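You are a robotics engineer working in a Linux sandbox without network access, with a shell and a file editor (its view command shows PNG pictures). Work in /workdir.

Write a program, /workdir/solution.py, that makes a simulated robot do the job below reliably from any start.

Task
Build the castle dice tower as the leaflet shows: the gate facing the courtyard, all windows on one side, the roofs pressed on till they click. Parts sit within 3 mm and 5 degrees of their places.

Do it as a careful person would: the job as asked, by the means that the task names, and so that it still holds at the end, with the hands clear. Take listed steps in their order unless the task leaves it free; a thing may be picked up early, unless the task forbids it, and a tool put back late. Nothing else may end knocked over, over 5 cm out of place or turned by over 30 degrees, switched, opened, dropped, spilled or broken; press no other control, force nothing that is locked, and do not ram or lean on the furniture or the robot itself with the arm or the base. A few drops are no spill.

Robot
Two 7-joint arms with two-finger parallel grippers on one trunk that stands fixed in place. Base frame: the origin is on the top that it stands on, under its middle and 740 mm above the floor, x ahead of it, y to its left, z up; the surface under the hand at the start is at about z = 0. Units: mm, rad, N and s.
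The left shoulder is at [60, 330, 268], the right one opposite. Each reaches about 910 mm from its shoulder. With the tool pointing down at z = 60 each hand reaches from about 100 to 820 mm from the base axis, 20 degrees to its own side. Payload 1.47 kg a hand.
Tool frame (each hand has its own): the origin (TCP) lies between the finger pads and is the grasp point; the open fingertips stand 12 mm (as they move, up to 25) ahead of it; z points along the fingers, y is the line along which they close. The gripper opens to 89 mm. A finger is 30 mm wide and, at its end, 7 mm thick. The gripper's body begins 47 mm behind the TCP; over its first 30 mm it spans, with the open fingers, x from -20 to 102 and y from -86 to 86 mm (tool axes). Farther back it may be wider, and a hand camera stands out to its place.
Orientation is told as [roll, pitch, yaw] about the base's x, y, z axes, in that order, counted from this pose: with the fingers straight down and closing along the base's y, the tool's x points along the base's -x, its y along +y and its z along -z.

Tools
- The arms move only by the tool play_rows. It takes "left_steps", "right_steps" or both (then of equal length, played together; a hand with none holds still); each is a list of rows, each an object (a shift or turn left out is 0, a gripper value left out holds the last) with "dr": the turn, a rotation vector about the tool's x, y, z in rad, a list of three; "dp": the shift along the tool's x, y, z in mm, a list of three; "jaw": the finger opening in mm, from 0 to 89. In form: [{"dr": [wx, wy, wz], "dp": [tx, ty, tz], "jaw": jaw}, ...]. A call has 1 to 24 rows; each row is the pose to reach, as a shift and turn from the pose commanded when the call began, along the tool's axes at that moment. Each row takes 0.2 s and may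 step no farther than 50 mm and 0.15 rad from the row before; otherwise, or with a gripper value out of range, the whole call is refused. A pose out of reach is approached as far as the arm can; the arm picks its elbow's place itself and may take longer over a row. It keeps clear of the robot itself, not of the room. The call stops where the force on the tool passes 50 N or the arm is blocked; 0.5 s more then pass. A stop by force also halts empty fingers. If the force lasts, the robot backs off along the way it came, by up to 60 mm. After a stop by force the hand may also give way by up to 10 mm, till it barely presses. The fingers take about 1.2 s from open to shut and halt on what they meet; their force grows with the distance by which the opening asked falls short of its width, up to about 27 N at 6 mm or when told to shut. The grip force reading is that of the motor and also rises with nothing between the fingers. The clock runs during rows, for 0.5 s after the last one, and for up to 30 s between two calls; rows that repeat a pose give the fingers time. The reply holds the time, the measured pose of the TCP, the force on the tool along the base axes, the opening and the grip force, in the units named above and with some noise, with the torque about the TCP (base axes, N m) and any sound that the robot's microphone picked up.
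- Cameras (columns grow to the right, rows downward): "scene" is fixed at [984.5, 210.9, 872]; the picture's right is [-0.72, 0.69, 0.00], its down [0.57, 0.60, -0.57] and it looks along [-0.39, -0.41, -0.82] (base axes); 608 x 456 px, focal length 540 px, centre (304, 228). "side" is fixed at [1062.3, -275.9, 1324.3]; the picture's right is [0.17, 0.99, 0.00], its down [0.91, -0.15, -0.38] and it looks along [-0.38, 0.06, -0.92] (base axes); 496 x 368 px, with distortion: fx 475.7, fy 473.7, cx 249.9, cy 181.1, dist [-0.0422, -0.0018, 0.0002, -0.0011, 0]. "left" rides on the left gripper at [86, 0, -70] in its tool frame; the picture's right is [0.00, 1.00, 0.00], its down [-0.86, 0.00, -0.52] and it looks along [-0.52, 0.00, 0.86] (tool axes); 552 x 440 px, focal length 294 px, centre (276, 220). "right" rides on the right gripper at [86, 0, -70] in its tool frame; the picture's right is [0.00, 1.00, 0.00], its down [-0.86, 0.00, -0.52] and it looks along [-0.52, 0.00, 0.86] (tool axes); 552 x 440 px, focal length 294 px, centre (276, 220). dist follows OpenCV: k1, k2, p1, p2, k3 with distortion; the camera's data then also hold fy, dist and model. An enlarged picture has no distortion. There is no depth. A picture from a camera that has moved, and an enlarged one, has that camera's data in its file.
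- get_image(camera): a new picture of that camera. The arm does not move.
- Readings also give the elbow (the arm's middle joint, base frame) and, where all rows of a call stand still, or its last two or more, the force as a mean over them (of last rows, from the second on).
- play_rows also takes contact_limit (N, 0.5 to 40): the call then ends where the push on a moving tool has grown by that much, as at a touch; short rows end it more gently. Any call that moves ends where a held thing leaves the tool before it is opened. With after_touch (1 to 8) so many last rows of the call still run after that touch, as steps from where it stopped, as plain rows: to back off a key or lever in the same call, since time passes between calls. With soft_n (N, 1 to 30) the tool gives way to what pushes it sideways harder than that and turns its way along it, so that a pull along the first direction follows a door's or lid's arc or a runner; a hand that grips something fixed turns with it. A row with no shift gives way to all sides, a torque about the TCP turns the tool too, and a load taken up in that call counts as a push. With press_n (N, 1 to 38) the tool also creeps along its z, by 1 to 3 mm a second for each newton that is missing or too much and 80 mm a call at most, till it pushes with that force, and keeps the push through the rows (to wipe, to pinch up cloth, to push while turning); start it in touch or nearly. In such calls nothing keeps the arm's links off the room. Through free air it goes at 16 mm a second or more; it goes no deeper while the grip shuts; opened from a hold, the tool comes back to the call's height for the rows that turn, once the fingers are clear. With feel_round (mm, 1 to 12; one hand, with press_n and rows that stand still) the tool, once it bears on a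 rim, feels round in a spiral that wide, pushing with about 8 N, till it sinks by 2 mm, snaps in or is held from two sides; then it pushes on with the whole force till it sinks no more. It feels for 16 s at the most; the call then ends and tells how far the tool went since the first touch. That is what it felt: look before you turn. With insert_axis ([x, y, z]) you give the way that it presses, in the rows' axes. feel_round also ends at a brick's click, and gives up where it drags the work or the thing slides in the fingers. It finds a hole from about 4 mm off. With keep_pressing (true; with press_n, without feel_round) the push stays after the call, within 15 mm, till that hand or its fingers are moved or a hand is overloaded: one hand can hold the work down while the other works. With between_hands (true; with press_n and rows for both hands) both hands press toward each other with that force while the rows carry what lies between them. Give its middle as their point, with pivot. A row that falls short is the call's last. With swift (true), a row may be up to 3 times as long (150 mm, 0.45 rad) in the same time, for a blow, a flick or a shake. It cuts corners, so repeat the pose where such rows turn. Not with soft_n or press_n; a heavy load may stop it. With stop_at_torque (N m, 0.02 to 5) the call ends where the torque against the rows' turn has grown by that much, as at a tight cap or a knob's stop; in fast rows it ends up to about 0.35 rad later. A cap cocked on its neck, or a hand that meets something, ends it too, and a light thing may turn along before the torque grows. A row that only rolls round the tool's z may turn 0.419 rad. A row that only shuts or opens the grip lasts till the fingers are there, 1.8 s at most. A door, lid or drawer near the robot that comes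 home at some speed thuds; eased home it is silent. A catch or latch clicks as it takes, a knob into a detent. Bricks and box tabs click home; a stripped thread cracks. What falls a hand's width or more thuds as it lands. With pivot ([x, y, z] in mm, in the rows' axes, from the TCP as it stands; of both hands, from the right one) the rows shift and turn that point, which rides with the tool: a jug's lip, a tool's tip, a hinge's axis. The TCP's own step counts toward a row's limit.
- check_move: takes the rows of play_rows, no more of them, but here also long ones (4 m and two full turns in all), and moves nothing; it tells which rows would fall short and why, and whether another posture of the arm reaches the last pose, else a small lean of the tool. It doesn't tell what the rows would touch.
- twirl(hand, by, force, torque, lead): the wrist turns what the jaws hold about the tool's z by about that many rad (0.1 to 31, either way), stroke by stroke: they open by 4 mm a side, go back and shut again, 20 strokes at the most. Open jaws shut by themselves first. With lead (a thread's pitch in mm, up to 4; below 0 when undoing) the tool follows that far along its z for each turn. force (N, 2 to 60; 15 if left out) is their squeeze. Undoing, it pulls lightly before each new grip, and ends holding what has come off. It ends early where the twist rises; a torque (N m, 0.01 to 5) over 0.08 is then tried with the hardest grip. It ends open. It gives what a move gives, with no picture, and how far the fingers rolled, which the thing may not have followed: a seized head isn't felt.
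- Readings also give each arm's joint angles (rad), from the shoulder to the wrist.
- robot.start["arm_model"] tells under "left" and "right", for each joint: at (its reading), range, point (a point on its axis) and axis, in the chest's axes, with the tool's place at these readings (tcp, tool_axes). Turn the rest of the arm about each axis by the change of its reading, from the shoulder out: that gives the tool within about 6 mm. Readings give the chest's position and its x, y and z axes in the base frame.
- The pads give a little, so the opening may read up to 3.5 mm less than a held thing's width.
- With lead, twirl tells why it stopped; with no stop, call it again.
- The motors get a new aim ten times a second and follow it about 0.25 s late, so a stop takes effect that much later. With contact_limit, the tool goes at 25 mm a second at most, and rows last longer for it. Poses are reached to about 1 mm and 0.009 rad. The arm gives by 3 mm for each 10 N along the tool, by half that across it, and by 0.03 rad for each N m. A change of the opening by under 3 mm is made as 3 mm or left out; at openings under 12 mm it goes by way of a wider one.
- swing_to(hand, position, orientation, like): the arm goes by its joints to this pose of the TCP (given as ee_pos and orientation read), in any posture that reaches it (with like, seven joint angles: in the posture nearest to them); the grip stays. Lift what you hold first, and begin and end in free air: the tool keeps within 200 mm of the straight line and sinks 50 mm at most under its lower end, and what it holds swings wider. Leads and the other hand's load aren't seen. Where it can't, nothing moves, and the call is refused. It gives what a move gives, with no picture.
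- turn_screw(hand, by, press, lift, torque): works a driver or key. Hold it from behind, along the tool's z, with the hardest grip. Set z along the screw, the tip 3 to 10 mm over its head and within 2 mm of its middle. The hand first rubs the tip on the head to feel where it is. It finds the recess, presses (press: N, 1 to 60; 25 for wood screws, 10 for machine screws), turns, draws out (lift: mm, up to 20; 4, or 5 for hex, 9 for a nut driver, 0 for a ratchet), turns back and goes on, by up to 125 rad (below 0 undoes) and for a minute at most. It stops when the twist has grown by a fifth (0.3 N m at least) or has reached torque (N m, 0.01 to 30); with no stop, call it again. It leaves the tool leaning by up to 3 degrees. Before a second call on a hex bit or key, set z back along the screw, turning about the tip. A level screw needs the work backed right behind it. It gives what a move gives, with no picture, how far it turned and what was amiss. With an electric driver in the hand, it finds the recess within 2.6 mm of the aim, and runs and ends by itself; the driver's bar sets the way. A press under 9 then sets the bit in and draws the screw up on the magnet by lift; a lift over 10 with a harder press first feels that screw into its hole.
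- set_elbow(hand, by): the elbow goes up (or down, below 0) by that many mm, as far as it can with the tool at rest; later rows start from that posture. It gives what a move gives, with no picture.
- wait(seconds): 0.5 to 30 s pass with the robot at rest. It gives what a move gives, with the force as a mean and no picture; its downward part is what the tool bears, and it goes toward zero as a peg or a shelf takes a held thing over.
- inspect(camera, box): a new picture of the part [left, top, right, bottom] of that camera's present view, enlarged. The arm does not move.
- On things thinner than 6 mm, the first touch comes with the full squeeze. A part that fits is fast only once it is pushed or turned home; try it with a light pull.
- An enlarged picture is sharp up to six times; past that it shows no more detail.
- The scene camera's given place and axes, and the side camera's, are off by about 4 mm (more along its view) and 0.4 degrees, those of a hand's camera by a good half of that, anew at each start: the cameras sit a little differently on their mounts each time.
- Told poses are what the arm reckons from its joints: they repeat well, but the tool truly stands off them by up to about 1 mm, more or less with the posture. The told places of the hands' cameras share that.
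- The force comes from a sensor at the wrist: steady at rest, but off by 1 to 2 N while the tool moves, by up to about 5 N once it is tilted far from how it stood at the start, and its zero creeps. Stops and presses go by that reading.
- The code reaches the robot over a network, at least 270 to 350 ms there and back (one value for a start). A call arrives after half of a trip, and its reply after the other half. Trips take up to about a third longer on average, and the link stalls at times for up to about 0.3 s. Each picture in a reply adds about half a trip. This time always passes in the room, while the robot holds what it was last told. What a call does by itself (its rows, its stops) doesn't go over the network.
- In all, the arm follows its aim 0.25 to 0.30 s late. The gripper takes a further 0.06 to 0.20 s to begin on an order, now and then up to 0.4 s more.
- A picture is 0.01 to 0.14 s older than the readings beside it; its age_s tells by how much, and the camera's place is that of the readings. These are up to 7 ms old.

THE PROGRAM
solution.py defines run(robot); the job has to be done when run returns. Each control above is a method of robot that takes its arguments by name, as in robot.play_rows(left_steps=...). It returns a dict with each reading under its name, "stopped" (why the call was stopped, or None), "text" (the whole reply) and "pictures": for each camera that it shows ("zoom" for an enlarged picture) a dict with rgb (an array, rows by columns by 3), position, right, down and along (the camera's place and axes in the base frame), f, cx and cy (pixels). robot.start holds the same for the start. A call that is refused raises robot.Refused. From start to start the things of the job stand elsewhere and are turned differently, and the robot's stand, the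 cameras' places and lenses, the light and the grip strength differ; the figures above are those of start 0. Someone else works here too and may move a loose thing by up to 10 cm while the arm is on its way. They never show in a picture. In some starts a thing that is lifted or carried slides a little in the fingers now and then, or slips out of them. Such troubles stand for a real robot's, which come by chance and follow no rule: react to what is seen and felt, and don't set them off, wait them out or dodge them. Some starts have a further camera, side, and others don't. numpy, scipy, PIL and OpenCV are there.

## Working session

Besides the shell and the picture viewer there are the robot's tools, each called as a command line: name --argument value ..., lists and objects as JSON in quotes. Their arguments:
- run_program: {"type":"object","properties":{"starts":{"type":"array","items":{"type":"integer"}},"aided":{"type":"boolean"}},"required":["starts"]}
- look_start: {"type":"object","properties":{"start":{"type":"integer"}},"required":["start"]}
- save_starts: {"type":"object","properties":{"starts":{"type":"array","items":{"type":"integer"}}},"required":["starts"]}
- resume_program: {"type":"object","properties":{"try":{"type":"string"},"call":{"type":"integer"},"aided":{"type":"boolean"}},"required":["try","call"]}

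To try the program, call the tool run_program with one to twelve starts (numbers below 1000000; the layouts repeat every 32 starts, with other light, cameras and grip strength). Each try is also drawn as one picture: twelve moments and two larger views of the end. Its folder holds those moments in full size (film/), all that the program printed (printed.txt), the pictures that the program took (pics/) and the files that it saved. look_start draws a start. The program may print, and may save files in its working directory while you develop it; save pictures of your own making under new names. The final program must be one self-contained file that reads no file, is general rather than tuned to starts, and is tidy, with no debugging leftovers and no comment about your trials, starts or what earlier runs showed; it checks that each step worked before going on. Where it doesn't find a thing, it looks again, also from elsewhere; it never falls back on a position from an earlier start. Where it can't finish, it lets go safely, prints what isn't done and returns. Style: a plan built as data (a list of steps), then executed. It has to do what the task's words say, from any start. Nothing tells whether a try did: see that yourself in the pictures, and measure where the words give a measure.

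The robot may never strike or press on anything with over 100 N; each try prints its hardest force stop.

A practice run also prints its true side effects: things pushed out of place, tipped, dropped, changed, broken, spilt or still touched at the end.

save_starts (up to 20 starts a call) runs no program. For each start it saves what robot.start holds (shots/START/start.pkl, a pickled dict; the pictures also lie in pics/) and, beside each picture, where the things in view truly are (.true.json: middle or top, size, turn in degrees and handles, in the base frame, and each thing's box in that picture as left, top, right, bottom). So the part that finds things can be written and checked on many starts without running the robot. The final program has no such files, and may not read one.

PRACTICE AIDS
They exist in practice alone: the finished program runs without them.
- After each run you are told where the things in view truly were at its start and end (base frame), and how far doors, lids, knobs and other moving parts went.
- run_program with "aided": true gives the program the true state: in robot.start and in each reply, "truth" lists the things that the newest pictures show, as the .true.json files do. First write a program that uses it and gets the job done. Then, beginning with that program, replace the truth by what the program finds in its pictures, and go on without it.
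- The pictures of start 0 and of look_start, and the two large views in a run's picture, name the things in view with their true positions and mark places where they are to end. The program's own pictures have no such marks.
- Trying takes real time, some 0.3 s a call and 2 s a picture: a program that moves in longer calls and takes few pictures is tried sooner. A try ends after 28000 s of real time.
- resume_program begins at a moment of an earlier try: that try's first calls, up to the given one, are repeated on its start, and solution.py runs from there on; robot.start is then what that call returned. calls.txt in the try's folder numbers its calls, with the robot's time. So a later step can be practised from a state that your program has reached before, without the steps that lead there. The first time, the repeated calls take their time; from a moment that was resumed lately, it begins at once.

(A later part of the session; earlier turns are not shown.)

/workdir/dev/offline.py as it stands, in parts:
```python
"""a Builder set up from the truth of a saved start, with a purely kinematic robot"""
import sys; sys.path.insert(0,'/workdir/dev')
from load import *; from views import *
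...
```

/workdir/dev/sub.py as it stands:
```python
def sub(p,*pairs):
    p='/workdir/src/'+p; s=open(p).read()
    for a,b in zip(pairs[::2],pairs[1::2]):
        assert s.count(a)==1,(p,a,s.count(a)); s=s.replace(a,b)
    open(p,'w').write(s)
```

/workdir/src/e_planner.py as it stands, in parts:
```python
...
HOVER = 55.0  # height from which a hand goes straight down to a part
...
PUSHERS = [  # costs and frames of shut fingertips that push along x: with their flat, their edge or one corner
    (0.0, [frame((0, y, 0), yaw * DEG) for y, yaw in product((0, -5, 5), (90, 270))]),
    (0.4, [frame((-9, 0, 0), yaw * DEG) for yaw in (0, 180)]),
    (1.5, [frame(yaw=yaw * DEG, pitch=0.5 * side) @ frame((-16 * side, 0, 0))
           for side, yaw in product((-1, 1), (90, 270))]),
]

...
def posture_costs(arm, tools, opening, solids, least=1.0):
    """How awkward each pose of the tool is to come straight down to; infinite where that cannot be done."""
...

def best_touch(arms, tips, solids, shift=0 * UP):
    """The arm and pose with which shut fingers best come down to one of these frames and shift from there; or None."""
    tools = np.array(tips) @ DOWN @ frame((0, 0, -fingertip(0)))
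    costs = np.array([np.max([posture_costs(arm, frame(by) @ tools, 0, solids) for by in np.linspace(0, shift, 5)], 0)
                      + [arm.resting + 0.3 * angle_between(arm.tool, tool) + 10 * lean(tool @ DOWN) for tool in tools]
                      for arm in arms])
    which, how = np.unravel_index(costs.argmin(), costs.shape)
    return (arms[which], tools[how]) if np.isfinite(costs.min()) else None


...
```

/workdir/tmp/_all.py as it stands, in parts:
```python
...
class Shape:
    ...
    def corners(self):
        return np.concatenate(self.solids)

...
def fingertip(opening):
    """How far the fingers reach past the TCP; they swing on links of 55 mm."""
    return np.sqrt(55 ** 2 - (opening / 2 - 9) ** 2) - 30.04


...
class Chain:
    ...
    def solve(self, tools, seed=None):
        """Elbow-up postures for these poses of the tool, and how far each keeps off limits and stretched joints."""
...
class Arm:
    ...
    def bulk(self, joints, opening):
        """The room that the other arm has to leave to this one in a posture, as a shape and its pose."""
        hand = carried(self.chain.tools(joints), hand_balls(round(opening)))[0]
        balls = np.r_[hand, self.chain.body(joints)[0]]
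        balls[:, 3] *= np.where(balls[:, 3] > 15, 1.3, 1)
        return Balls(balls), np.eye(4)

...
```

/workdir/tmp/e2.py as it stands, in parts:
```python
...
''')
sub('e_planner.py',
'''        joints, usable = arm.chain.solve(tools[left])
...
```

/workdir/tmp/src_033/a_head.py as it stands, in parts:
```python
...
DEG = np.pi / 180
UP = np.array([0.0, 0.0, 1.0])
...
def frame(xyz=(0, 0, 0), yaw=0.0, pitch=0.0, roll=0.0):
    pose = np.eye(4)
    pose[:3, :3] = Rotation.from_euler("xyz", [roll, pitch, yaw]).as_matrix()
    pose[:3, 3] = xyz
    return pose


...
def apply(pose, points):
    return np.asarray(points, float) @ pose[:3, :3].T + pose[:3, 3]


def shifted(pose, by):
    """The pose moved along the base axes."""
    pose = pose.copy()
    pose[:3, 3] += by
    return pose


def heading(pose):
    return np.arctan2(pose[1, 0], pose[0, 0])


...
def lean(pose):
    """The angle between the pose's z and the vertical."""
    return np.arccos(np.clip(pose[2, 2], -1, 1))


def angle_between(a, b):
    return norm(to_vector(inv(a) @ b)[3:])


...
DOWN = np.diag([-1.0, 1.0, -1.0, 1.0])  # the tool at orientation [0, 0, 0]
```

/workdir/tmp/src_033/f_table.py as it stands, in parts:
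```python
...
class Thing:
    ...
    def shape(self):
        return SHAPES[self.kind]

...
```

View /workdir/tmp/a.png

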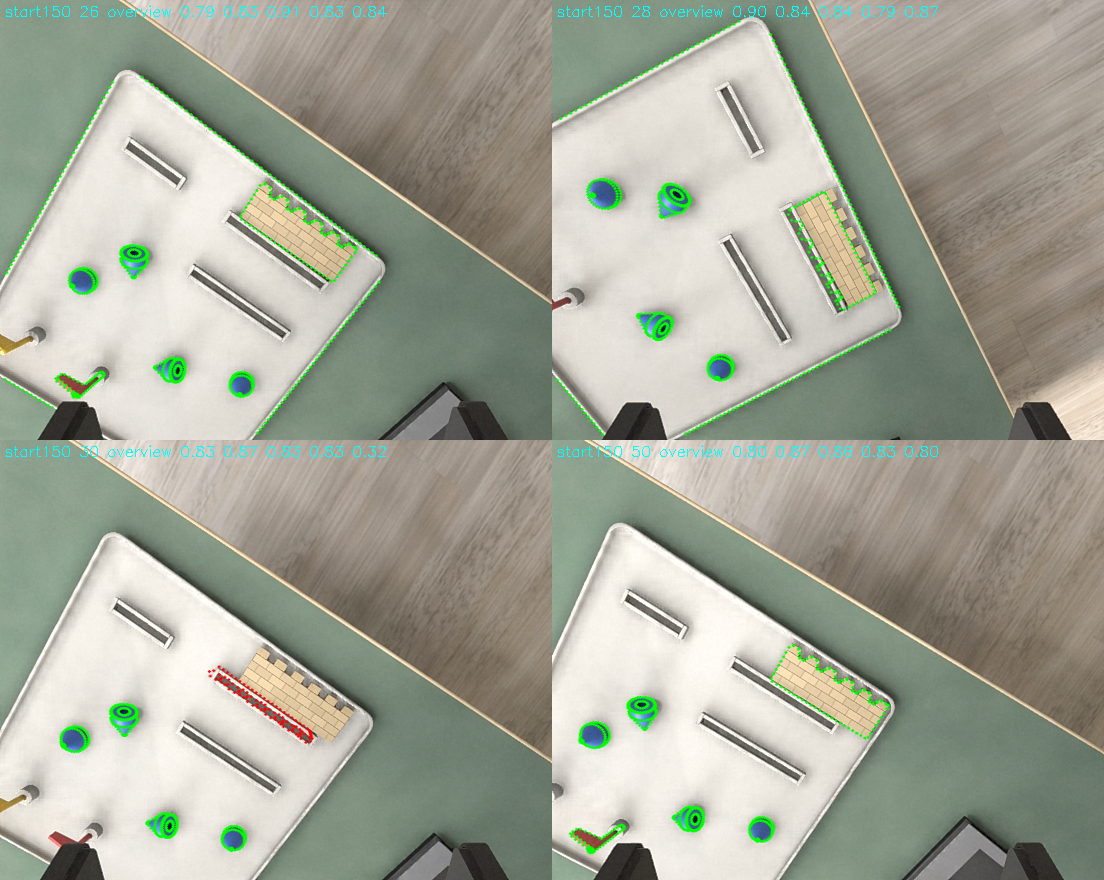

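```bash
cd /workdir && sed -n 1,125p src/b_shapes.py; sed -n 215,300p src/b_shapes.py; sed -n 265,330p runs/034_start150/dev.txt | cut -c1-200
```

```text
# ------------------------------------------------------------------ models of the things

class Shape:
    """Convex solids, with the edges that a camera can see on them."""

    def __init__(self, colour=None, turns=1, lying=()):
        self.colour = colour
        self.turns = turns  # how often its edges look the same in a full turn; 0 for a round thing
        self.rests = [np.eye(4)] + [frame(pitch=p * DEG, roll=r * DEG) for p, r in lying]
        self.steady = self.rests[:2]  # the ways in which it may be set down
        self.solids, self.edges, self.flanks, self.pinches, self.nips = [], [], [], [], []
        self.painted = self.solids  # the solids that bear its colour
        self.ramp = self.window = self.holder = self.marks = None
        self.sway = 0.0  # how far it may lean where it stands
        self.period = 0.0  # the step at which its edges repeat along x
        self.sketches = {}

    def outline(self, points, closed=True):
        points = [np.array(p, float) for p in points]
        self.edges += zip(points, points[1:] + points[:1] if closed else points[1:])

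    def rectangle(self, x0, x1, y0, y1, z):
        self.outline([(x0, y0, z), (x1, y0, z), (x1, y1, z), (x0, y1, z)])

    def uprights(self, x0, x1, y0, y1, z0, z1):
        for x, y in product((x0, x1), (y0, y1)):
            self.outline([(x, y, z0), (x, y, z1)], closed=False)

    def block(self, x0, x1, y0, y1, z0, z1):
        self.solids.append(np.array(list(product((x0, x1), (y0, y1), (z0, z1))), float))

    def box(self, x0, x1, y0, y1, z0, z1, rims=None):
        self.block(x0, x1, y0, y1, z0, z1)
        self.uprights(x0, x1, y0, y1, z0, z1)
        for z in (z0, z1) if rims is None else rims:
            self.rectangle(x0, x1, y0, y1, z)

    @staticmethod
    def circle(x, y, z, radius, count=20):
        angles = np.arange(count) * 2 * np.pi / count
        return np.c_[x + radius * np.cos(angles), y + radius * np.sin(angles), np.full(count, z)]

    def ring(self, x, y, z, radius):
        count = int(np.clip(4 * radius, 10, 32))
        self.outline(self.circle(x, y, z, radius * (1 + (np.pi / count) ** 2 / 3), count))

    def cone(self, x, y, z0, r0, z1, r1):
        self.solids.append(np.r_[self.circle(x, y, z0, r0), self.circle(x, y, z1, r1)])
        self.flanks.append((x, y, z0, r0, z1, r1))

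    def pinch(self, point, yaw, width, depths, offsets=(0, -5, 5, -9, 9), cost=0.0):
        """A place to take it by, across y turned by `yaw`; the fingertips go one of the depths past the point."""
        self.pinches.append((frame(point, yaw * DEG), width, depths, offsets, cost))

    def nip(self, point, yaw, width, cost=0.0):
        """A place to take it by its edges when it lies flat; a cost of 2 or more means no room for a second hand."""
        self.nips += [(frame(point) @ inv(rest) @ frame(yaw=yaw * DEG), width, cost) for rest in self.rests[1:]]

    @cached_property
    def corners(self):
        return np.concatenate(self.solids)

    @cached_property
    def wires(self):
        """Points along all its edges."""
        return np.concatenate([np.linspace(a, b, int(norm(b - a) / 8) + 2) for a, b in self.edges])

    @cached_property
    def middle(self):
        return (self.corners.min(0) + self.corners.max(0)) / 2

    @cached_property
    def radius(self):
        return norm(self.corners - self.middle, axis=1).max()

    @cached_property
    def planes(self):
        """For each solid, its faces as rows [normal, offset]; inside is below zero."""
        return [np.unique(ConvexHull(s).equations.round(4), axis=0) for s in self.solids]

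    @cached_property
    def planted(self):
        """The part as it shows when it stands in its holder."""
        shape = Shape(self.colour)
        shape.solids, shape.edges = self.solids + self.holder.solids, self.edges + self.holder.edges
        shape.flanks = self.flanks
        return shape

    def looks(self, pose):
        return self.planted if self.holder and lean(pose) < 0.2 else self

    def stood(self, pose, level):
        """The pose raised or lowered till the thing touches the level."""
        return shifted(pose, (level - apply(pose, self.corners)[:, 2].min()) * UP)

    def farthest(self, one, other):
        """How far any corner moves between two poses."""
        return norm(apply(one, self.corners) - apply(other, self.corners), axis=1).max()

    def surroundings(self, pose, margin):
        corners = apply(pose, self.corners)
        return np.concatenate([corners + step for step in margin * np.r_[np.eye(3)[:2], -np.eye(3)[:2]]])

    def hides(self, points, eye):
        hidden = np.zeros(len(points), bool)
        for planes in self.planes:
            depth = -(points @ planes[:, :3].T + planes[:, 3]) - 0.06
            rate = (eye - points) @ planes[:, :3].T + 1e-9
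            enter = np.where(rate < 0, depth / rate, 0).max(1)
            leave = np.where(rate > 0, depth / rate, 1).min(1)
            hidden |= np.maximum(enter, 0) < np.minimum(leave, 1)
        return hidden

    def distance(self, points):
        """A lower bound on the distance of the points from the thing."""
        return np.min([(points @ p[:, :3].T + p[:, 3]).max(-1) for p in self.planes], axis=0)

    def samples(self, eye, spacing):
        """Points on the edges and outlines that show from the eye, and their directions."""
        lines = list(self.edges)
        for x, y, z0, r0, z1, r1 in self.flanks:
            dx, dy, dz = eye - (x, y, z0)
            cosine = (r0 - dz * (r0 - r1) / (z1 - z0)) / max(np.hypot(dx, dy), 1e-6)
            if abs(cosine) < 1:
    shape.box(-9.98, 9.98, -9.98, 9.98, 29.85, 44)
    shape.rectangle(-2.67, 2.67, -2.67, 2.67, 44)
    shape.pinch((0, 0, 37), 0, 20, (7, 4))
    return shape


def rampart_shape(half, merlons):
    shape = Shape("tan", turns=2, lying=[(0, 90)])
    merlon, sill, face = 9.85, 28.25, 2.43
    shape.box(-half, half, -face, face, 0, sill, rims=[0])
    shape.period = (2 * half - merlon) / (merlons - 1)
    for k in range(merlons):
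        x = k * shape.period - half
        shape.box(x, x + merlon, -face, face, sill, 34, rims=[34])
        if k:
            shape.rectangle(x - shape.period + merlon, x, -face, face, sill)
    shape.pinch((0, 0, 24), 0, 4.5, (6,))
    for x in np.linspace(-1, 1, 7) * (half - 10):
        shape.nip((x, 0, 17), 0, 34, cost=0.0 if abs(x) > 35 else 2 + abs(x) / 50)
    for z in (17, 11, 23) if half < 35 else ():
        shape.nip((0, 0, z), 90, 2 * half, cost=abs(z - 17) / 12)
    shape.holder = Shape()
    shape.holder.block(-half - 3.8, half + 3.8, -5.2, 5.2, 0, 6)
    return shape


def roof_shape():
    shape = Shape("blue", turns=0, lying=[(116.8, 0)])
    profile = [(0, 9.92), (0.52, 10.42), (8.02, 10.42), (25.93, 1.21)]
    for low, high in zip(profile, profile[1:]):
        shape.cone(0, 0, *low, *high)
    for z, radius in profile + [(0, 4.66)]:
        shape.ring(0, 0, z, radius)
    shape.pinch((0, 0, 4.5), 0, 21, (2.5, 4), offsets=(0, -2, 2))
    shape.pinch((0, 0, 4.5), 0, 21, (2.5, 1.2), offsets=(-7, 7), cost=0.5)
    return shape


def pennant_shape(colour):
    shape = Shape(colour, lying=[(0, 90), (0, -90)])
    shape.cone(0, 0, 0.8, 2.39, 51, 2.39)
    shape.solids.append(np.r_[shape.circle(0, 0, 0, 1.5), shape.circle(0, 0, 52, 1.5)])
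    for z, radius in ((0.8, 2.39), (51, 2.39), (52, 1.5)):
        shape.ring(0, 0, z, radius)
    flag = [(2, 33.1), (21.87, 36.7), (21.87, 46.37), (2, 49.67)]
    sides = [[(x, y, z) for x, z in flag] for y in (-1.36, 1.36)]
    shape.solids.append(np.concatenate(sides))
    for side in sides:
        shape.outline(side, closed=False)
    for k in (1, 2):
        shape.outline([side[k] for side in sides], closed=False)
    shape.sway, shape.steady, shape.rests[0] = 0.04, shape.rests[1:], frame(pitch=0.05)
    shape.pinch((5, 0, 43), 0, 4.7, (7,), offsets=(0, -5, 5))
    for z, cost in ((11, 0.0), (6, 0.3), (15, 0.3)):
        shape.nip((0, 0, z), 90, 4.7, cost)
    shape.nip((9.8, 0, 42), 90, 24.3, cost=2.5)
    shape.holder = Shape()
    shape.holder.cone(0, 0, 0, 6.8, 13, 6.8)
    shape.holder.ring(0, 0, 13, 2.39)
    return shape


def tray_shape(colour):
    shape = Shape(colour, turns=2)
    for a, b in ((-132, -128), (128, 132)):
        shape.block(-145, 145, a, b, 0, 10)
        shape.block(a + np.sign(a) * 13, b + np.sign(a) * 13, -132, 132, 0, 10)
    shape.block(-145, 145, -132, 132, 0, TRAY_FLOOR - 0.5)
    for side in (-1, 1):
        shape.outline([(-130, 131 * side, 10), (130, 131 * side, 10)], closed=False)
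        shape.outline([(144 * side, -117, 10), (144 * side, 117, 10)], closed=False)
    return shape


def leaflet_shape(ridge, back, printed):
    """A tent whose front rises from the y axis to the ridge (x, z), and whose back comes down at x = `back`."""
    def front(across, up):
        return np.array([(v * ridge[0], u, v * ridge[1]) for u, v in product(across, np.divide(up, norm(ridge)))])

    shape, across, length = Shape(), np.linspace(-200, 200, 9), norm(ridge)
    shape.solids.append(np.r_[front((-211, 211), (0, length)), [(back, u, 0) for u in (-211, 211)]])
    paper = np.r_[front(across, np.linspace(100, length - 12, 4)), front(across[:5], (8, 45)), front(across[5:], (5,))]
    shape.marks = [
        ("paper", 1.0, paper),
        ("paper", -0.5, front((-223, 223), np.linspace(20, length - 12, 6))),
        ("dark", 0.7, front((70, 100, 155, 185), (20, 73))) if printed else ("mat", -0.2, paper),
      is_gone roof q0.87 d[-0.16 -0.97 -0.23] r[-0.   -0.01  0.  ]
      candidates long rampart q0.00 d[-2.52 -0.32  0.11] r[ 0.02  0.   -0.24]
      search long rampart 4s 0.93@684,42L 0.90@656,42L 0.86@656,42L 0.75@691,42L 0.74@691,42L 0.46@678,65
      <genexpr> long rampart q0.93 d[-0.02  0.09  0.  ] r[-0.  0.  0.]
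      <genexpr> long rampart q0.65 d[ 0.49 -0.55 -2.08] r[-0.01 -1.02 -0.22]
      seen long rampart [683.58  42.36   6.43] h-92.3 l90.0
   snapshot 137
== long rampart NO WAY w0 from [683.58  42.36   6.43] h-92.3 l90.0 (0s)
== PUSH [ -1.64 -14.91   0.  ] from [677.22 100.41  29.92] tilt 0
    #138 t333 r swing move<park n1  p[ 329.6 -499.7  330.2] F[ 0.4 -0.5  0.1] o88.8  
    #139 t336 l swing move<travel n1  p[677.2  99.8  84.9] F[ 0.1  0.3 -0.1] o0.0  
    #140 t337 l play_ push<fetch n3  p[677.  101.2  69.6] F[ 0.1  0.1 -0.1] o0.0  
    #141 t341 l play_ push<fetch n13 {'contact_limit': 3} p[677.4 100.9  30. ] F[ 0.1  0.1 -0.1] o0.0  
    #142 t343 l play_ push<fetch n7 {'contact_limit': 2} p[675.5  82.5  32. ] F[-0.8  0.7  1.6] o0.0  stopped in row 7 (left hand): the force on the tool changed by as much as was asked; the c
    #143 t345 l play_ push<fetch n3  p[675.7  84.7  31.5] F[ 0.  -0.1 -0.1] o0.0  
    #144 t346 l play_ push<fetch n4  p[675.9  84.6  86.6] F[ 0.   0.1 -0.3] o0.0  
fetch: no grip suited the long rampart where it lay
    #145 t349 l swing move<park n1  p[329.1 499.8 329.5] F[-0.2  0.  -0.4] o0.0  
    #146 t352 r swing move<travel n1  p[ 557.1 -165.9  285.8] F[ 0.4 -0.4  0.5] o88.8  
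    #148 look 29 check
      follow courtyard q0.97 d[ 0.06 -0.25 -0.02] r[ 0.    0.   -0.06]
      is_gone long rampart q0.95 d[-0.43 -0.01  0.17] r[0.06 0.02 0.12]
      is_gone short rampart q0.91 d[ 0.44 -0.2  -0.21] r[ 0.01 -0.04 -0.36]
      is_gone pillar q0.80 d[0.2  0.13 0.12] r[0.1  0.06 0.03]
      is_gone pillar q0.88 d[ 0.09 -0.09  0.12] r[ 0.02 -0.    1.07]
    #149 t357 r swing move<travel n1  p[653.6  33.9 289.8] F[ 0.2 -0.1  0.7] o88.8  
    #151 look 30 overview
      is_gone roof q0.83 d[ 0.69  0.17 -0.63] r[ 0.18 -0.02  0.09]
      is_gone roof q0.87 d[0.16 1.18 0.3 ] r[-0.04  0.   -0.02]
      is_gone roof q0.83 d[ 0.81 -1.22 -0.21] r[ 0. -0. -0.]
      is_gone roof q0.83 d[ 0.49 -0.94 -0.21] r[-0. -0.  0.]
      candidates long rampart q0.32 d[ 3.94 -4.13 -0.06] r[ 0.03 -0.01 -0.36]
      search long rampart 5s 0.87@655,28L 0.66@697,27L 0.50@686,13 0.49@669,35 0.50@745,-16L 0.49@745,-49L
    #152 look 31 take_stock
      take_stock long rampart q0.73 d[0.21 0.25 0.49] r[ 0.09 -0.1   0.1 ]
      candidates long rampart q0.01 d[3.37 0.35 0.28] r[-0.18  0.04 -0.26]
      search long rampart 4s 0.76@656,28L 0.47@698,26L 0.46@663,36L 0.31@657,46 0.33@695,-1L 0.26@681,40
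      seen long rampart [655.73  28.21   6.56] h87.4 l90.1
   snapshot 152
== long rampart NO WAY w0 from [655.73  28.21   6.56] h87.4 l90.1 (1s)
== PUSH [ -2.76 -14.74   0.  ] from [677.04  85.06  29.92] tilt 0
    #153 t374 r swing move<park n1  p[ 330.1 -500.1  329.8] F[ 0.7 -0.4  0.8] o88.8  
    #154 t377 l swing move<travel n1  p[677.2  84.6  83.9] F[-0.1  0.1 -0.3] o0.0  
    #155 t379 l play_ push<fetch n3  p[677.3  85.1  71.1] F[ 0.   0.2 -0.3] o0.0  
    #156 t382 l play_ push<fetch n13 {'contact_limit': 3} p[677.   84.7  30.1] F[ 0.   0.3 -0.4] o0.0  
    #157 t385 l play_ push<fetch n7 {'contact_limit': 2} p[673.3  68.4  30. ] F[ 0.   0.2 -0.2] o0.0  
    #158 t386 l play_ push<fetch n3  p[673.3  69.8  29.7] F[-0.1  0.1 -0.2] o0.0  
    #159 t388 l play_ push<fetch n4  p[673.2  70.4  84.8] F[-0.1  0.3 -0.3] o0.0  
fetch: no grip suited the long rampart where it lay
    #160 t391 l swing move<park n1  p[329.8 499.9 330.3] F[ 0.1  0.2 -0.2] o0.0  
    #161 t394 r swing move<travel n1  p[ 557.6 -165.   284.2] F[ 0.5 -0.4  0.8] o88.8  
    #163 look 32 check
      follow courtyard q0.96 d[ 0.16  0.1  -0.08] r[-0.   -0.    0.07]
      is_gone long rampart q0.95 d[-0.4  -0.03  0.16] r[0.07 0.05 0.09]
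      is_gone short rampart q0.90 d[ 0.48 -0.32 -0.04] r[ 0.01 -0.03 -0.27]
      is_gone pillar q0.78 d[ 0.21 -0.03 -0.03] r[0.04 0.03 0.07]
      is_gone pillar q0.90 d[ 0.06 -0.17  0.13] r[ 0.02 -0.01  0.87]
    #164 t398 r swing move<travel n1  p[659.   19.4 288.9] F[0.1 0.  0.6] o88.8  
    #166 look 33 overview
      is_gone roof q0.81 d[ 0.65  0.33 -0.75] r[-0.38 -0.01 -0.19]
      is_gone roof q0.89 d[0.1  1.31 0.5 ] r[ 0.27 -0.    0.13]
      is_gone roof q0.86 d[ 0.61 -1.34 -0.23] r[ 0.01 -0.   -0.  ]
      is_gone roof q0.83 d[ 0.43 -1.19 -0.22] r[-0.  0.  0.]
      candidates long rampart q0.00 d[-1.74  0.44 -0.07] r[ 0.02 -0.02  0.25]
      search long rampart 4s 0.89@654,14L 0.72@682,13L 0.48@675,32 0.51@653,6L 0.50@742,-26L 0.44@742,-70L
      seen long rampart [654.09  13.59   6.45] h87.4 l90.0
```

```bash
cd /workdir && cat src/d_arm.py; sed -n 100,150p src/f_table.py; grep -n "def fingertip" -A8 src/*.py; grep -n "def hand_balls" -A22 src/*.py
```

```text
# ------------------------------------------------------------------ arms

TURN_STEP = 0.5 * DEG  # rows take effect in steps of this angle and of 1 mm
MOUNT = frame((86, 0, -70.5), pitch=-31.15 * DEG) @ frame(yaw=np.pi / 2)  # a hand's camera in the tool's frame


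def chain_of_balls(start, end, radius):
    """Rows [x, y, z, radius] of balls that fill a rod."""
    count = int(norm(np.subtract(end, start)) / radius) + 2
    return np.c_[np.linspace(start, end, count), np.full(count, radius)]


def carried(poses, balls):
    """The balls as each of the poses carries them."""
    centres = balls[:, :3] @ poses[:, :3, :3].transpose(0, 2, 1) + poses[:, None, :3, 3]
    return np.dstack([centres, np.broadcast_to(balls[:, 3], centres.shape[:2])])


@lru_cache(None)
def hand_balls(opening):
    """Balls in the tool's frame that fill the gripper and its camera."""
    y, tip = opening / 2, fingertip(opening)
    half = [(x, y + 3.5, tip - back, 3.5) for x in np.linspace(-12.5, 12.5, 6) for back in np.arange(3.5, 40, 5)]
    half += [(x, y + out, tip, 0) for x in (-16, 16) for out in (0, 7)]
    half += [(x, y + 8.5, tip - back, 5.5) for x in (-5, 5) for back in (17.5, 25, 33, 41)]
    half += [(x, y + out, tip - back, 13) for x in (-6, 6) for out, back in ((13, 50), (28, 60))]
    half += [(0, y / 2 + 32, -64, 19), (0, 24, -72, 27), (0, 14, -102, 40)]
    body = [(0, 0, -72, 27), (0, 0, -140, 42), (-45, 0, -100, 23), (93, 0, -81, 25), (65, 0, -112, 20)]
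    return np.r_[half, np.array(half) * (1, -1, 1, 1), body]


class Balls:
    """Stands in for a shape where only clearances count."""

    def __init__(self, balls):
        self.centres, self.radii = balls[:, :3], balls[:, 3]
        self.corners = np.r_[self.centres - self.radii[:, None], self.centres + self.radii[:, None]]

    def distance(self, points):
        return (cdist(points, self.centres) - self.radii).min(1)


class Chain:
    """The joints of one arm; works on many postures at once."""

    def __init__(self, model, chest):
        self.limits = np.array(model["range"], float)
        undo, points, axes = chest, [], []
        for point, axis, reading in zip(model["point"], model["axis"], model["at"]):
            axis = np.array(axis) / norm(axis)
            points.append(apply(undo, point))
            axes.append(undo[:3, :3] @ axis)
            undo = undo @ frame(point) @ from_vector(np.r_[0, 0, 0, -reading * axis]) @ inv(frame(point))
        self.points, self.axes = np.array(points), np.array(axes)
        self.home = undo @ axes_pose(model["tcp"], model["tool_axes"])
        self.twists = np.zeros((7, 4, 4))
        self.twists[:, :3, :3] = [np.cross(np.eye(3), axis) for axis in axes]
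        self.twists[:, :3, 3] = np.cross(points, axes)
        forearm = points[4] + axes[4] * ((points[3] - points[4]) @ axes[4])
        bend = points[6] - 97 * self.home[:3, 2]
        self.balls = [(1, chain_of_balls((points[0] + points[2]) / 2, points[2], 75)),
                      (3, chain_of_balls(points[3], forearm, 62)),
                      (4, chain_of_balls(forearm, points[4], 55)),
                      (5, chain_of_balls(points[5], bend, 55)),
                      (5, chain_of_balls(bend, points[6], 45))]

    def links(self, joints):
        angles = np.atleast_2d(joints)[..., None, None]
        links = np.eye(4) + np.sin(angles) * self.twists + (1 - np.cos(angles)) * (self.twists @ self.twists)
        for k in range(1, 7):
            links[:, k] = links[:, k - 1] @ links[:, k]
        return links

    def tools(self, joints):
        return self.links(joints)[:, 6] @ self.home

    def body(self, joints):
        links = self.links(joints)
        return np.concatenate([carried(links[:, k], balls) for k, balls in self.balls], axis=1)

    def solve(self, tools, seed=None):
        """Elbow-up postures for these poses of the tool, and how far each keeps off limits and stretched joints."""
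        def turn_left(now):
            return Rotation.from_matrix(tools[:, :3, :3] @ now[:, :3, :3].transpose(0, 2, 1)).as_rotvec()

        joints = np.tile([0, 0.4, 0, 1.7, 0, 1.04, 0] if seed is None else seed, (len(tools), 1)).astype(float)
        if seed is None:
            wrist = tools[:, :3, 3] - 247 * tools[:, :3, 2] - self.points[0]
            joints[:, 0] = np.arctan2(wrist[:, 1], wrist[:, 0]) * self.axes[0, 2]
            left = self.tools(joints)[:, :3, :3].transpose(0, 2, 1) @ tools[:, :3, :3]
            roll = np.arctan2(left[:, 1, 0] - left[:, 0, 1], left[:, 0, 0] + left[:, 1, 1])
            joints[:, 6] = roll * (self.axes[6] @ self.home[:3, 2])
        free = [k for k in range(7) if k != 2 or seed is not None]
        for _ in range(20):
            links = self.links(joints)
            now = links[:, 6] @ self.home
            error = np.c_[tools[:, :3, 3] - now[:, :3, 3], 200 * turn_left(now)]
            if np.abs(error).max() < 0.05:
                break
            axes = np.einsum("nkij,kj->nki", links[..., :3, :3], self.axes)
            points = np.einsum("nkij,kj->nki", links[..., :3, :3], self.points) + links[..., :3, 3]
            gain = np.dstack([np.cross(axes, now[:, None, :3, 3] - points), 200 * axes])[:, free]
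            damped = gain @ gain.transpose(0, 2, 1) + 25 * np.eye(len(free))
            step = np.linalg.solve(damped, gain @ error[..., None])[..., 0]
            joints[:, free] += step / np.maximum(1, np.abs(step).max(1, keepdims=True) / 0.4)
        if seed is None:
            joints[:, 6] = (joints[:, 6] + np.pi) % (2 * np.pi) - np.pi
        leeway = np.c_[joints - self.limits[:, 0], self.limits[:, 1] - joints,
                       1.25 - np.abs(joints[:, 3] - 1.8), np.abs(joints[:, 5]) - 0.05]
        return joints, np.where(norm(error, axis=1) < 0.5, leeway.min(1), -1)


class Arm:
    """One arm with its gripper and camera. Both arms share the dict of the newest readings."""

    def __init__(self, robot, side, readings):
        self.robot, self.side, self.readings = robot, side, readings
        chest = axes_pose(readings["chest position"], readings["chest axes"])
        self.chain = Chain(robot.start["arm_model"][side], chest)
        picture = robot.start["pictures"][side]
        mount = calibrate(picture, self.opening, MOUNT)
        self.mount = mount.pose if mount.quality > 0.6 else inv(self.tool) @ camera_pose(picture)
        self.lens = View(picture)
        self.rest = frame((330, np.sign(self.chain.points[0, 1]) * 500, 330), np.pi) @ DOWN
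        self.settled = True
        self.clicks = 0  # how many were heard during its moves
        self.twin = []  # the room that the other arm takes up while it is parked
        self.load = self.grip = self.origin = None  # what it holds, how, and where it took it from
        self.goal = self.rest
        self.shunned = []  # goals at which something went wrong

    @property
    def tool(self):
        return frame(self.readings[f"{self.side}_ee_pos"], *self.readings[f"{self.side}_orientation"][::-1]) @ DOWN

    @property
    def joints(self):
        return np.array(self.readings[f"{self.side}_joint angles"], float)

    @property
    def opening(self):
        return self.readings[f"{self.side}_opening"]

    @property
    def force(self):
        return np.array(self.readings[f"{self.side}_wrist_force"], float)

    @property
    def resting(self):
        return apart(self.tool, self.rest) < 30

    def bulk(self, joints, opening):
        """The room that the other arm has to leave to this one in a posture, as a shape and its pose."""
        hand = carried(self.chain.tools(joints), hand_balls(round(opening)))[0]
        balls = np.r_[hand, self.chain.body(joints)[0]]
        balls[:, 3] *= np.where(balls[:, 3] > 15, 1.3, 1)
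        return Balls(balls), np.eye(4)

    def parked_bulk(self):
        joints, _ = self.chain.solve(self.rest[None])
        return [self.bulk(joints, 89), (column_shape(), frame(self.chain.points[0] * (1, 1, 0)))]

    def note(self, reply, may_stop=False):
        self.readings.update(reply)
        self.settled = False
        self.clicks += "snap" in reply["text"]
        if self.load:
            self.load.pose = self.tool @ inv(self.grip.hold)
            if abs(self.opening - self.grip.width) > 2.5:
                lost, self.load = self.load, None
                lost.known = False
                raise Trouble(f"the {lost.kind} slipped out of the fingers")
        if reply["stopped"] and not may_stop:
            raise Trouble(f"the {self.side} arm was stopped: {reply['stopped']}")
        return reply

    def play(self, rows, **options):
        return self.note(self.robot.play_rows(**{f"{self.side}_steps": rows}, **options), "contact_limit" in options)

    def jaw(self, opening):
        self.play([{"jaw": float(np.clip(opening, 0, 89))}])

    def glide(self, goal, pace=35.0, point=(0, 0, 0), jaw=None, **options):
        """Goes straight to the goal at `pace` mm a row; `point`, in the tool's frame, arrives most exactly."""
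        move = inv(self.tool) @ goal
        wanted = to_vector(move)[3:]
        turns = (np.round(wanted / TURN_STEP) + list(product((-1, 0, 1), (-1, 0, 1), (0,)))) * TURN_STEP
        shifts = apply(move, point) - Rotation.from_rotvec(turns).apply(np.array(point, float))
        best = np.argmin(norm(shifts - np.round(shifts), axis=1) ** 2 + (30 * norm(turns - wanted, axis=1)) ** 2)
        shift, turn = np.round(shifts[best]), turns[best]
        count = int(np.clip(np.ceil(max(norm(shift) / pace, norm(turn) / 0.13)), 1, 22))
        shares = np.minimum(np.arange(1, count + 3) / count, 1)
        rows = [{"dp": (share * shift).tolist(), "dr": (share * turn).tolist()} for share in shares]
        if jaw is not None:
            rows[0]["jaw"] = float(np.clip(jaw, 0, 89))
        return self.play(rows, **options)

    def carry(self, pose, pace=5.0, force=4.0):
        """Brings what the hand holds straight to the pose; tells whether it got there without a touch."""
        point = inv(self.grip.hold)[:3, 3]
        return not self.glide(pose @ self.grip.hold, pace, point, contact_limit=force)["stopped"]

    def aim(self, pose, within=0.5):
        """Like `carry`, but corrects what is left over."""
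        for _ in range(3):
            if not self.carry(pose):
                return False
            if apart(self.load.pose, pose) < within:
                break
        return True

    def holds_at(self, pose):
        """Notes where the held part is seen to be."""
        self.load.pose, self.grip = pose, replace(self.grip, hold=inv(pose) @ self.tool)

    def bear_down(self, rows, force, **options):
        """Plays the rows while the tool presses straight down."""
        if lean(self.tool @ DOWN) > 0.12:
            options["insert_axis"] = (-self.tool[2, :3]).tolist()
        self.play(rows, press_n=force, **options)

    def swing(self, joints, halvings=3):
        """Goes by its joints to the posture; a swing that is refused is made in two halves."""
        goal = self.chain.tools(joints)[0]
        orientation = roll_pitch_yaw(goal @ DOWN)
        try:
            self.note(self.robot.swing_to(hand=self.side, position=goal[:3, 3].tolist(),
                                          orientation=orientation.tolist(), like=joints.tolist()))
        except self.robot.Refused:
            if not halvings:
                raise
            self.swing((self.joints + joints) / 2, halvings - 1)
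            self.swing(joints, halvings - 1)

    def look(self, points=None):
        """A picture from the hand's camera at rest, enlarged round the points."""
        if not self.settled:
            self.note(self.robot.wait(seconds=0.5))
            self.settled = True
        self.lens.pose = self.tool @ self.mount
        if points is None:
            picture = self.robot.get_image(camera=self.side)["pictures"][self.side]
        else:
            picture = self.robot.inspect(camera=self.side, box=self.lens.box_round(points))["pictures"]["zoom"]
        return View(picture, self.lens.pose, self.lens.mat)

    def park(self, *but):
        for arm in self.arms:
            if not (arm in but or arm.resting or self.move(arm, arm.rest)):
                raise Trouble(f"the {arm.side} arm cannot get out of the way")

    def travel(self, arm, goal):
        """Parks the other arm and moves this one to the goal, if need be by way of its own resting place."""
        self.park(arm)
        if not (self.move(arm, goal) or (self.move(arm, arm.rest) and self.move(arm, goal))):
            arm.goal = goal
            raise Trouble(f"the {arm.side} arm finds no clear way")

    def move(self, arm, goal):
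        """Takes the hand to the goal by a clear way; tells whether there was one."""
        arm.goal = goal
        if norm(arm.tool[:3, 3] - goal[:3, 3]) > 15 or angle_between(arm.tool, goal) > 0.15:
            busy = [other.bulk(other.joints, other.opening) for other in self.arms
                    if not (other is arm or other.resting)]
            rise, postures = next(routes(arm, goal, self.solids(arm.load) + busy), (0, None))
            if not postures:
                return False
            if rise:
                arm.glide(shifted(arm.tool, rise * UP))
            for joints in postures:
                arm.swing(joints)
        if norm(arm.tool[:3, 3] - goal[:3, 3]) > 4 or angle_between(arm.tool, goal) > 0.03:
            arm.glide(goal)
        return True

    def hover_over(self, point):
        """Brings a hand high above the point, with its camera looking down on it; gives that arm, or None."""
        options, ring = [], Shape.circle(*point[:2], 45, 55, 12)
        for arm in [arm for arm in self.arms if arm.load] or self.arms:
            outward = np.arctan2(*(point - arm.chain.points[0])[1::-1])
            turns, tilts = np.array(list(product(np.arange(-90, 91, 30) * DEG, (0, 0.25, 0.5)))).T
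            tools = np.array([frame((*point[:2], 0), outward, -tilt) @ frame(OVERVIEW * UP, np.pi + turn) @ DOWN
                              for turn, tilt in zip(turns, tilts)]) @ frame((0.2 * OVERVIEW, 0, 0))
            solids = self.solids(arm.load)
            shown = np.array([unhidden(ring, eye, solids).mean() for eye in (tools @ arm.mount)[:, :3, 3]])
            costs = posture_costs(arm, tools, 89, solids, least=20) + np.abs(turns) + 4 * tilts + 6 * (1 - shown)
            options.append((costs.min() + norm(point - arm.tool[:3, 3]) / 300, tools[costs.argmin()], arm))
        cost, tool, arm = min(options, key=lambda option: option[0])
        if not np.isfinite(cost):
            return None
        self.travel(arm, tool)
        if not arm.load and arm.opening < 80:
            arm.jaw(89)
        return arm

    # ---- finding things
src/b_shapes.py:331:def fingertip(opening):
src/b_shapes.py-332-    """How far the fingers reach past the TCP; they swing on links of 55 mm."""
src/b_shapes.py-333-    return np.sqrt(55 ** 2 - (opening / 2 - 9) ** 2) - 30.04
src/b_shapes.py-334-
src/b_shapes.py-335-
src/b_shapes.py-336-@lru_cache(None)
src/b_shapes.py-337-def fingers_shape(opening):
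src/b_shapes.py-338-    """The fingers and knuckles, in the tool's frame."""
src/b_shapes.py-339-    shape, y, z = Shape(), opening / 2, fingertip(opening)
src/d_arm.py:22:def hand_balls(opening):
src/d_arm.py-23-    """Balls in the tool's frame that fill the gripper and its camera."""
src/d_arm.py-24-    y, tip = opening / 2, fingertip(opening)
src/d_arm.py-25-    half = [(x, y + 3.5, tip - back, 3.5) for x in np.linspace(-12.5, 12.5, 6) for back in np.arange(3.5, 40, 5)]
src/d_arm.py-26-    half += [(x, y + out, tip, 0) for x in (-16, 16) for out in (0, 7)]
src/d_arm.py-27-    half += [(x, y + 8.5, tip - back, 5.5) for x in (-5, 5) for back in (17.5, 25, 33, 41)]
src/d_arm.py-28-    half += [(x, y + out, tip - back, 13) for x in (-6, 6) for out, back in ((13, 50), (28, 60))]
src/d_arm.py-29-    half += [(0, y / 2 + 32, -64, 19), (0, 24, -72, 27), (0, 14, -102, 40)]
src/d_arm.py-30-    body = [(0, 0, -72, 27), (0, 0, -140, 42), (-45, 0, -100, 23), (93, 0, -81, 25), (65, 0, -112, 20)]
src/d_arm.py-31-    return np.r_[half, np.array(half) * (1, -1, 1, 1), body]
src/d_arm.py-32-
src/d_arm.py-33-
src/d_arm.py-34-class Balls:
src/d_arm.py-35-    """Stands in for a shape where only clearances count."""
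src/d_arm.py-36-
src/d_arm.py-37-    def __init__(self, balls):
src/d_arm.py-38-        self.centres, self.radii = balls[:, :3], balls[:, 3]
src/d_arm.py-39-        self.corners = np.r_[self.centres - self.radii[:, None], self.centres + self.radii[:, None]]
src/d_arm.py-40-
src/d_arm.py-41-    def distance(self, points):
src/d_arm.py-42-        return (cdist(points, self.centres) - self.radii).min(1)
src/d_arm.py-43-
src/d_arm.py-44-
```

```bash
cd /workdir && cat dev/hook.py | sed -n 1,180p | cut -c1-200 | grep -n "resume\|RESUME\|snap\|def run" ; cat tmp/xa.py; sed -n 112,122p runs/034_start150/calls.txt | cut -c1-150; sed -n 465,479p src/g_builder.py; cat dev/mk.sh
```

```text
124:def _snapshot(table, step=None):
129:    print(f'   snapshot {table.robot.n}')
132:def _restore(table, snap):
133:    for t, d in zip(table.things, snap['things']):
135:    table.leaflet = LEAFLETS[snap['leaflet'][0]], snap['leaflet'][1]
136:    for a, (mount, lens) in zip(table.arms, snap['arms']):
142:    _wrap(Builder, _n, None, _snapshot)
163:def run(robot):
164:    snap = globals().get('_RESUME')
165:    if snap:
166:        _STATE['n'] = snap['n']
168:    if snap:
170:                    for side, (_, lens) in zip(('left', 'right'), snap['arms'])}
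171:        proxy.start = dict(robot.start, arm_model=snap['arm_model'], pictures=pictures)
173:            proxy.start = dict(proxy.wait(seconds=0.5), arm_model=snap['arm_model'], pictures=pictures)
174:        Table.survey = lambda table: _restore(table, snap)
178:        _pickle.dump(_SNAPS, open('snaps.pkl', 'wb'))

# ---- practice: let parts fall after the lift, to exercise the recovery
_take = Builder.take


def _dropping(table, thing, way, **k):
    _take(table, thing, way, **k)
    if thing.kind in _DROPS and thing.seat is None and not hasattr(thing, 'dropped') and not any(a.load for a in table.arms if a is not way.arm):
        _DROPS.remove(thing.kind)
        arm, thing.dropped = way.arm, True
        arm.glide(shifted(arm.tool, np.r_[np.random.uniform(-2, 2, 2), np.random.uniform(20, 55)]))
        arm.jaw(arm.opening + 10)


Builder.take = _dropping
_DROPS = ['short rampart', 'long rampart', 'long rampart']
PLAN[:] = [s for s in PLAN if s.kind in ('pillar', 'short rampart', 'long rampart')]
112 268.5 s play_rows
113 272.1 s play_rows
114 273.8 s play_rows
115 275.3 s play_rows
116 279.5 s swing_to
117 281.8 s swing_to
118 283.2 s wait
119 283.6 s inspect
120 286.9 s swing_to
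121 288.4 s wait
122 288.8 s inspect
KIT = {  # what lies where, the larger things first
    "courtyard": ["courtyard"],
    "orange tray": ["orange tray", "purple storey", "beige storey", "gatehouse", "crown"],
    "white tray": ["white tray", *2 * ["long rampart"], "short rampart", *4 * ["roof"], *2 * ["pillar"],
                   "red pennant", "yellow pennant"],
}


def run(robot):
    builder = Builder(robot, [Thing(kind, home) for home, kinds in KIT.items() for kind in kinds])
    if builder.attempt(builder.survey):
        builder.work_off(PLAN)
    builder.attempt(builder.park)
    undone = [f"{step.action} {step.kind}" for step in PLAN if builder.left_of(step)]
    print("Not done: " + ", ".join(undone) if undone else "The castle is built.")
#!/bin/bash
cd /workdir; if [ "$1" = final ]; then cat src/*.py > solution.py; else cat src/*.py dev/hook.py $1 > solution.py; fi
python -c "import solution" && python -m pyflakes solution.py 2>/dev/null | head
```

```bash
cd /workdir && cp -r src tmp/src_034 && cat dev/sub.py && cat > tmp/e.py <<'EOF'
import sys; sys.path.insert(0,'/workdir/dev')
from sub import sub
sub('e_planner.py',
'''    (1.5, [frame(yaw=yaw * DEG, pitch=0.5 * side) @ frame((-16 * side, 0, 0))
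           for side, yaw in product((-1, 1), (90, 270))]),
''','''    (1.5, [frame(yaw=yaw * DEG, pitch=tilt * side) @ frame((-16 * side, 0, 0))
           for tilt, side, yaw in product((0.5, 0.9), (-1, 1), (90, 270))]),
''',
'''def best_touch(arms, tips, solids, shift=0 * UP):
    """The arm and pose with which shut fingers best come down to one of these frames and shift from there; or None."""
    tools = np.array(tips) @ DOWN @ frame((0, 0, -fingertip(0)))
    costs = np.array([np.max([posture_costs(arm, frame(by) @ tools, 0, solids) for by in np.linspace(0, shift, 5)], 0)
                      + [arm.resting + 0.3 * angle_between(arm.tool, tool) + 10 * lean(tool @ DOWN) for tool in tools]
                      for arm in arms])
    which, how = np.unravel_index(costs.argmin(), costs.shape)
    return (arms[which], tools[how]) if np.isfinite(costs.min()) else None
''','''def touches(arms, tips, solids, shifts=(0 * UP,)):
    """The arms and poses with which shut fingers come down to one of these frames and make the shifts, best first."""
    tools, ways = np.array(tips) @ DOWN @ frame((0, 0, -fingertip(0))), []
    for arm in arms:
        costs = np.max([posture_costs(arm, frame(shift) @ tools, 0, solids) for shift in shifts], 0)
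        ways += [(cost + arm.resting + 0.3 * angle_between(arm.tool, tool) + 10 * lean(tool @ DOWN), arm, tool)
                 for cost, tool in zip(costs, tools) if np.isfinite(cost)]
    return [way[1:] for way in sorted(ways, key=lambda way: way[0])]


def best_clasp(arms, shape, pose, shifts, solids):
    """Both arms, with the poses in which shut fingers take a flat part by its ends and make the shifts; or None."""
    middle = frame(apply(pose, shape.middle) - 0.5 * UP, heading(pose))
    ends = [middle @ frame(yaw=turn) @ frame((-shape.corners[:, 0].max() - 10, 0, 0)) for turn in (0, np.pi)]
    left, right = ([end @ tip for _, tips in PUSHERS for tip in tips] for end in sorted(ends, key=lambda e: -e[1, 3]))
    for arm, tool in touches(arms[:1], left, solids, shifts):
        if touches(arms[1:], right, solids, shifts):
            joints, _ = arm.chain.solve(np.array([tool, shifted(tool, HOVER * UP)]))
            for second in touches(arms[1:], right, solids + [arm.bulk(joints[:1], 0)]):
                if touches(arms[1:], [second[1] @ frame((0, 0, fingertip(0))) @ DOWN], solids, shifts):
                    return [(arm, tool), second]
    return None
''')
EOF
python tmp/e.py; grep -n "best_touch" src/*.py dev/*.py; sed -n 392,416p src/g_builder.py; grep -n "^def heading" -A5 src/a_head.py;  grep -n "^def lean" -A5 src/a_head.py; sed -n 1,122p dev/hook.py | grep -n "_wrap(" 
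```

```text
def sub(p,*pairs):
    p='/workdir/src/'+p; s=open(p).read()
    for a,b in zip(pairs[::2],pairs[1::2]):
        assert s.count(a)==1,(p,a,s.count(a)); s=s.replace(a,b)
    open(p,'w').write(s)
src/g_builder.py:211:            touch = untried and best_touch(self.arms, tips, self.solids(), shift)
src/g_builder.py:400:        touch = best_touch(self.arms, tips, self.solids(*self.all(step.kind)))
dev/hook.py:157:_wrap(globals(), 'best_touch', lambda r, b, dt, arms, tips, solids, shift=0: r and np.any(shift) and print(f'== PUSH {shift} from {r[1][:3, 3]} tilt {lean(r[1] @ DOWN) / DEG:.0f}'))
dev/offline.py:72:                if not best_touch(b.arms,[frame(apply(t.pose,26*UP),y,p) for y,p in product(np.arange(0,360,15)*DEG,(0,-.2,.2))],b.solids(*b.all('roof'))): out.append('press !!')
        self.release(arm)
        self.confirm(arm, thing, step, seat)

    def press(self, step):
        """Presses one roof home with the shut fingers, harder each time, till it clicks."""
        roof = self.left_of(step)[0]
        tip = apply(roof.pose, roof.shape.corners[:, 2].max() * UP)
        tips = [frame(tip, yaw, tilt) for yaw, tilt in product(np.arange(0, 360, 15) * DEG, (0, -0.2, 0.2))]
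        touch = best_touch(self.arms, tips, self.solids(*self.all(step.kind)))
        if not touch:
            raise Trouble("no hand reaches the roof")
        arm, tool = touch
        self.shut_over(arm, tool)
        clicks = arm.clicks
        for force in (20, 28, 36):
            arm.glide(shifted(tool, 4 * UP))
            if not arm.glide(shifted(tool, -8 * UP), pace=1, contact_limit=3)["stopped"]:
                break
            arm.bear_down([{}] * 6, force)
            arm.glide(shifted(arm.tool, 15 * UP))
            roof.clicked = arm.clicks > clicks
            if roof.clicked:
                break
        if not roof.clicked:
            raise Trouble("the roof did not click")
65:def heading(pose):
66-    return np.arctan2(pose[1, 0], pose[0, 0])
67-
68-
69-def levelled(pose):
70-    """The pose's place and heading on the table."""
80:def lean(pose):
81-    """The angle between the pose's z and the vertical."""
82-    return np.arccos(np.clip(pose[2, 2], -1, 1))
83-
84-
85-def angle_between(a, b):
44:def _wrap(owner, name, after=None, before=None):
```

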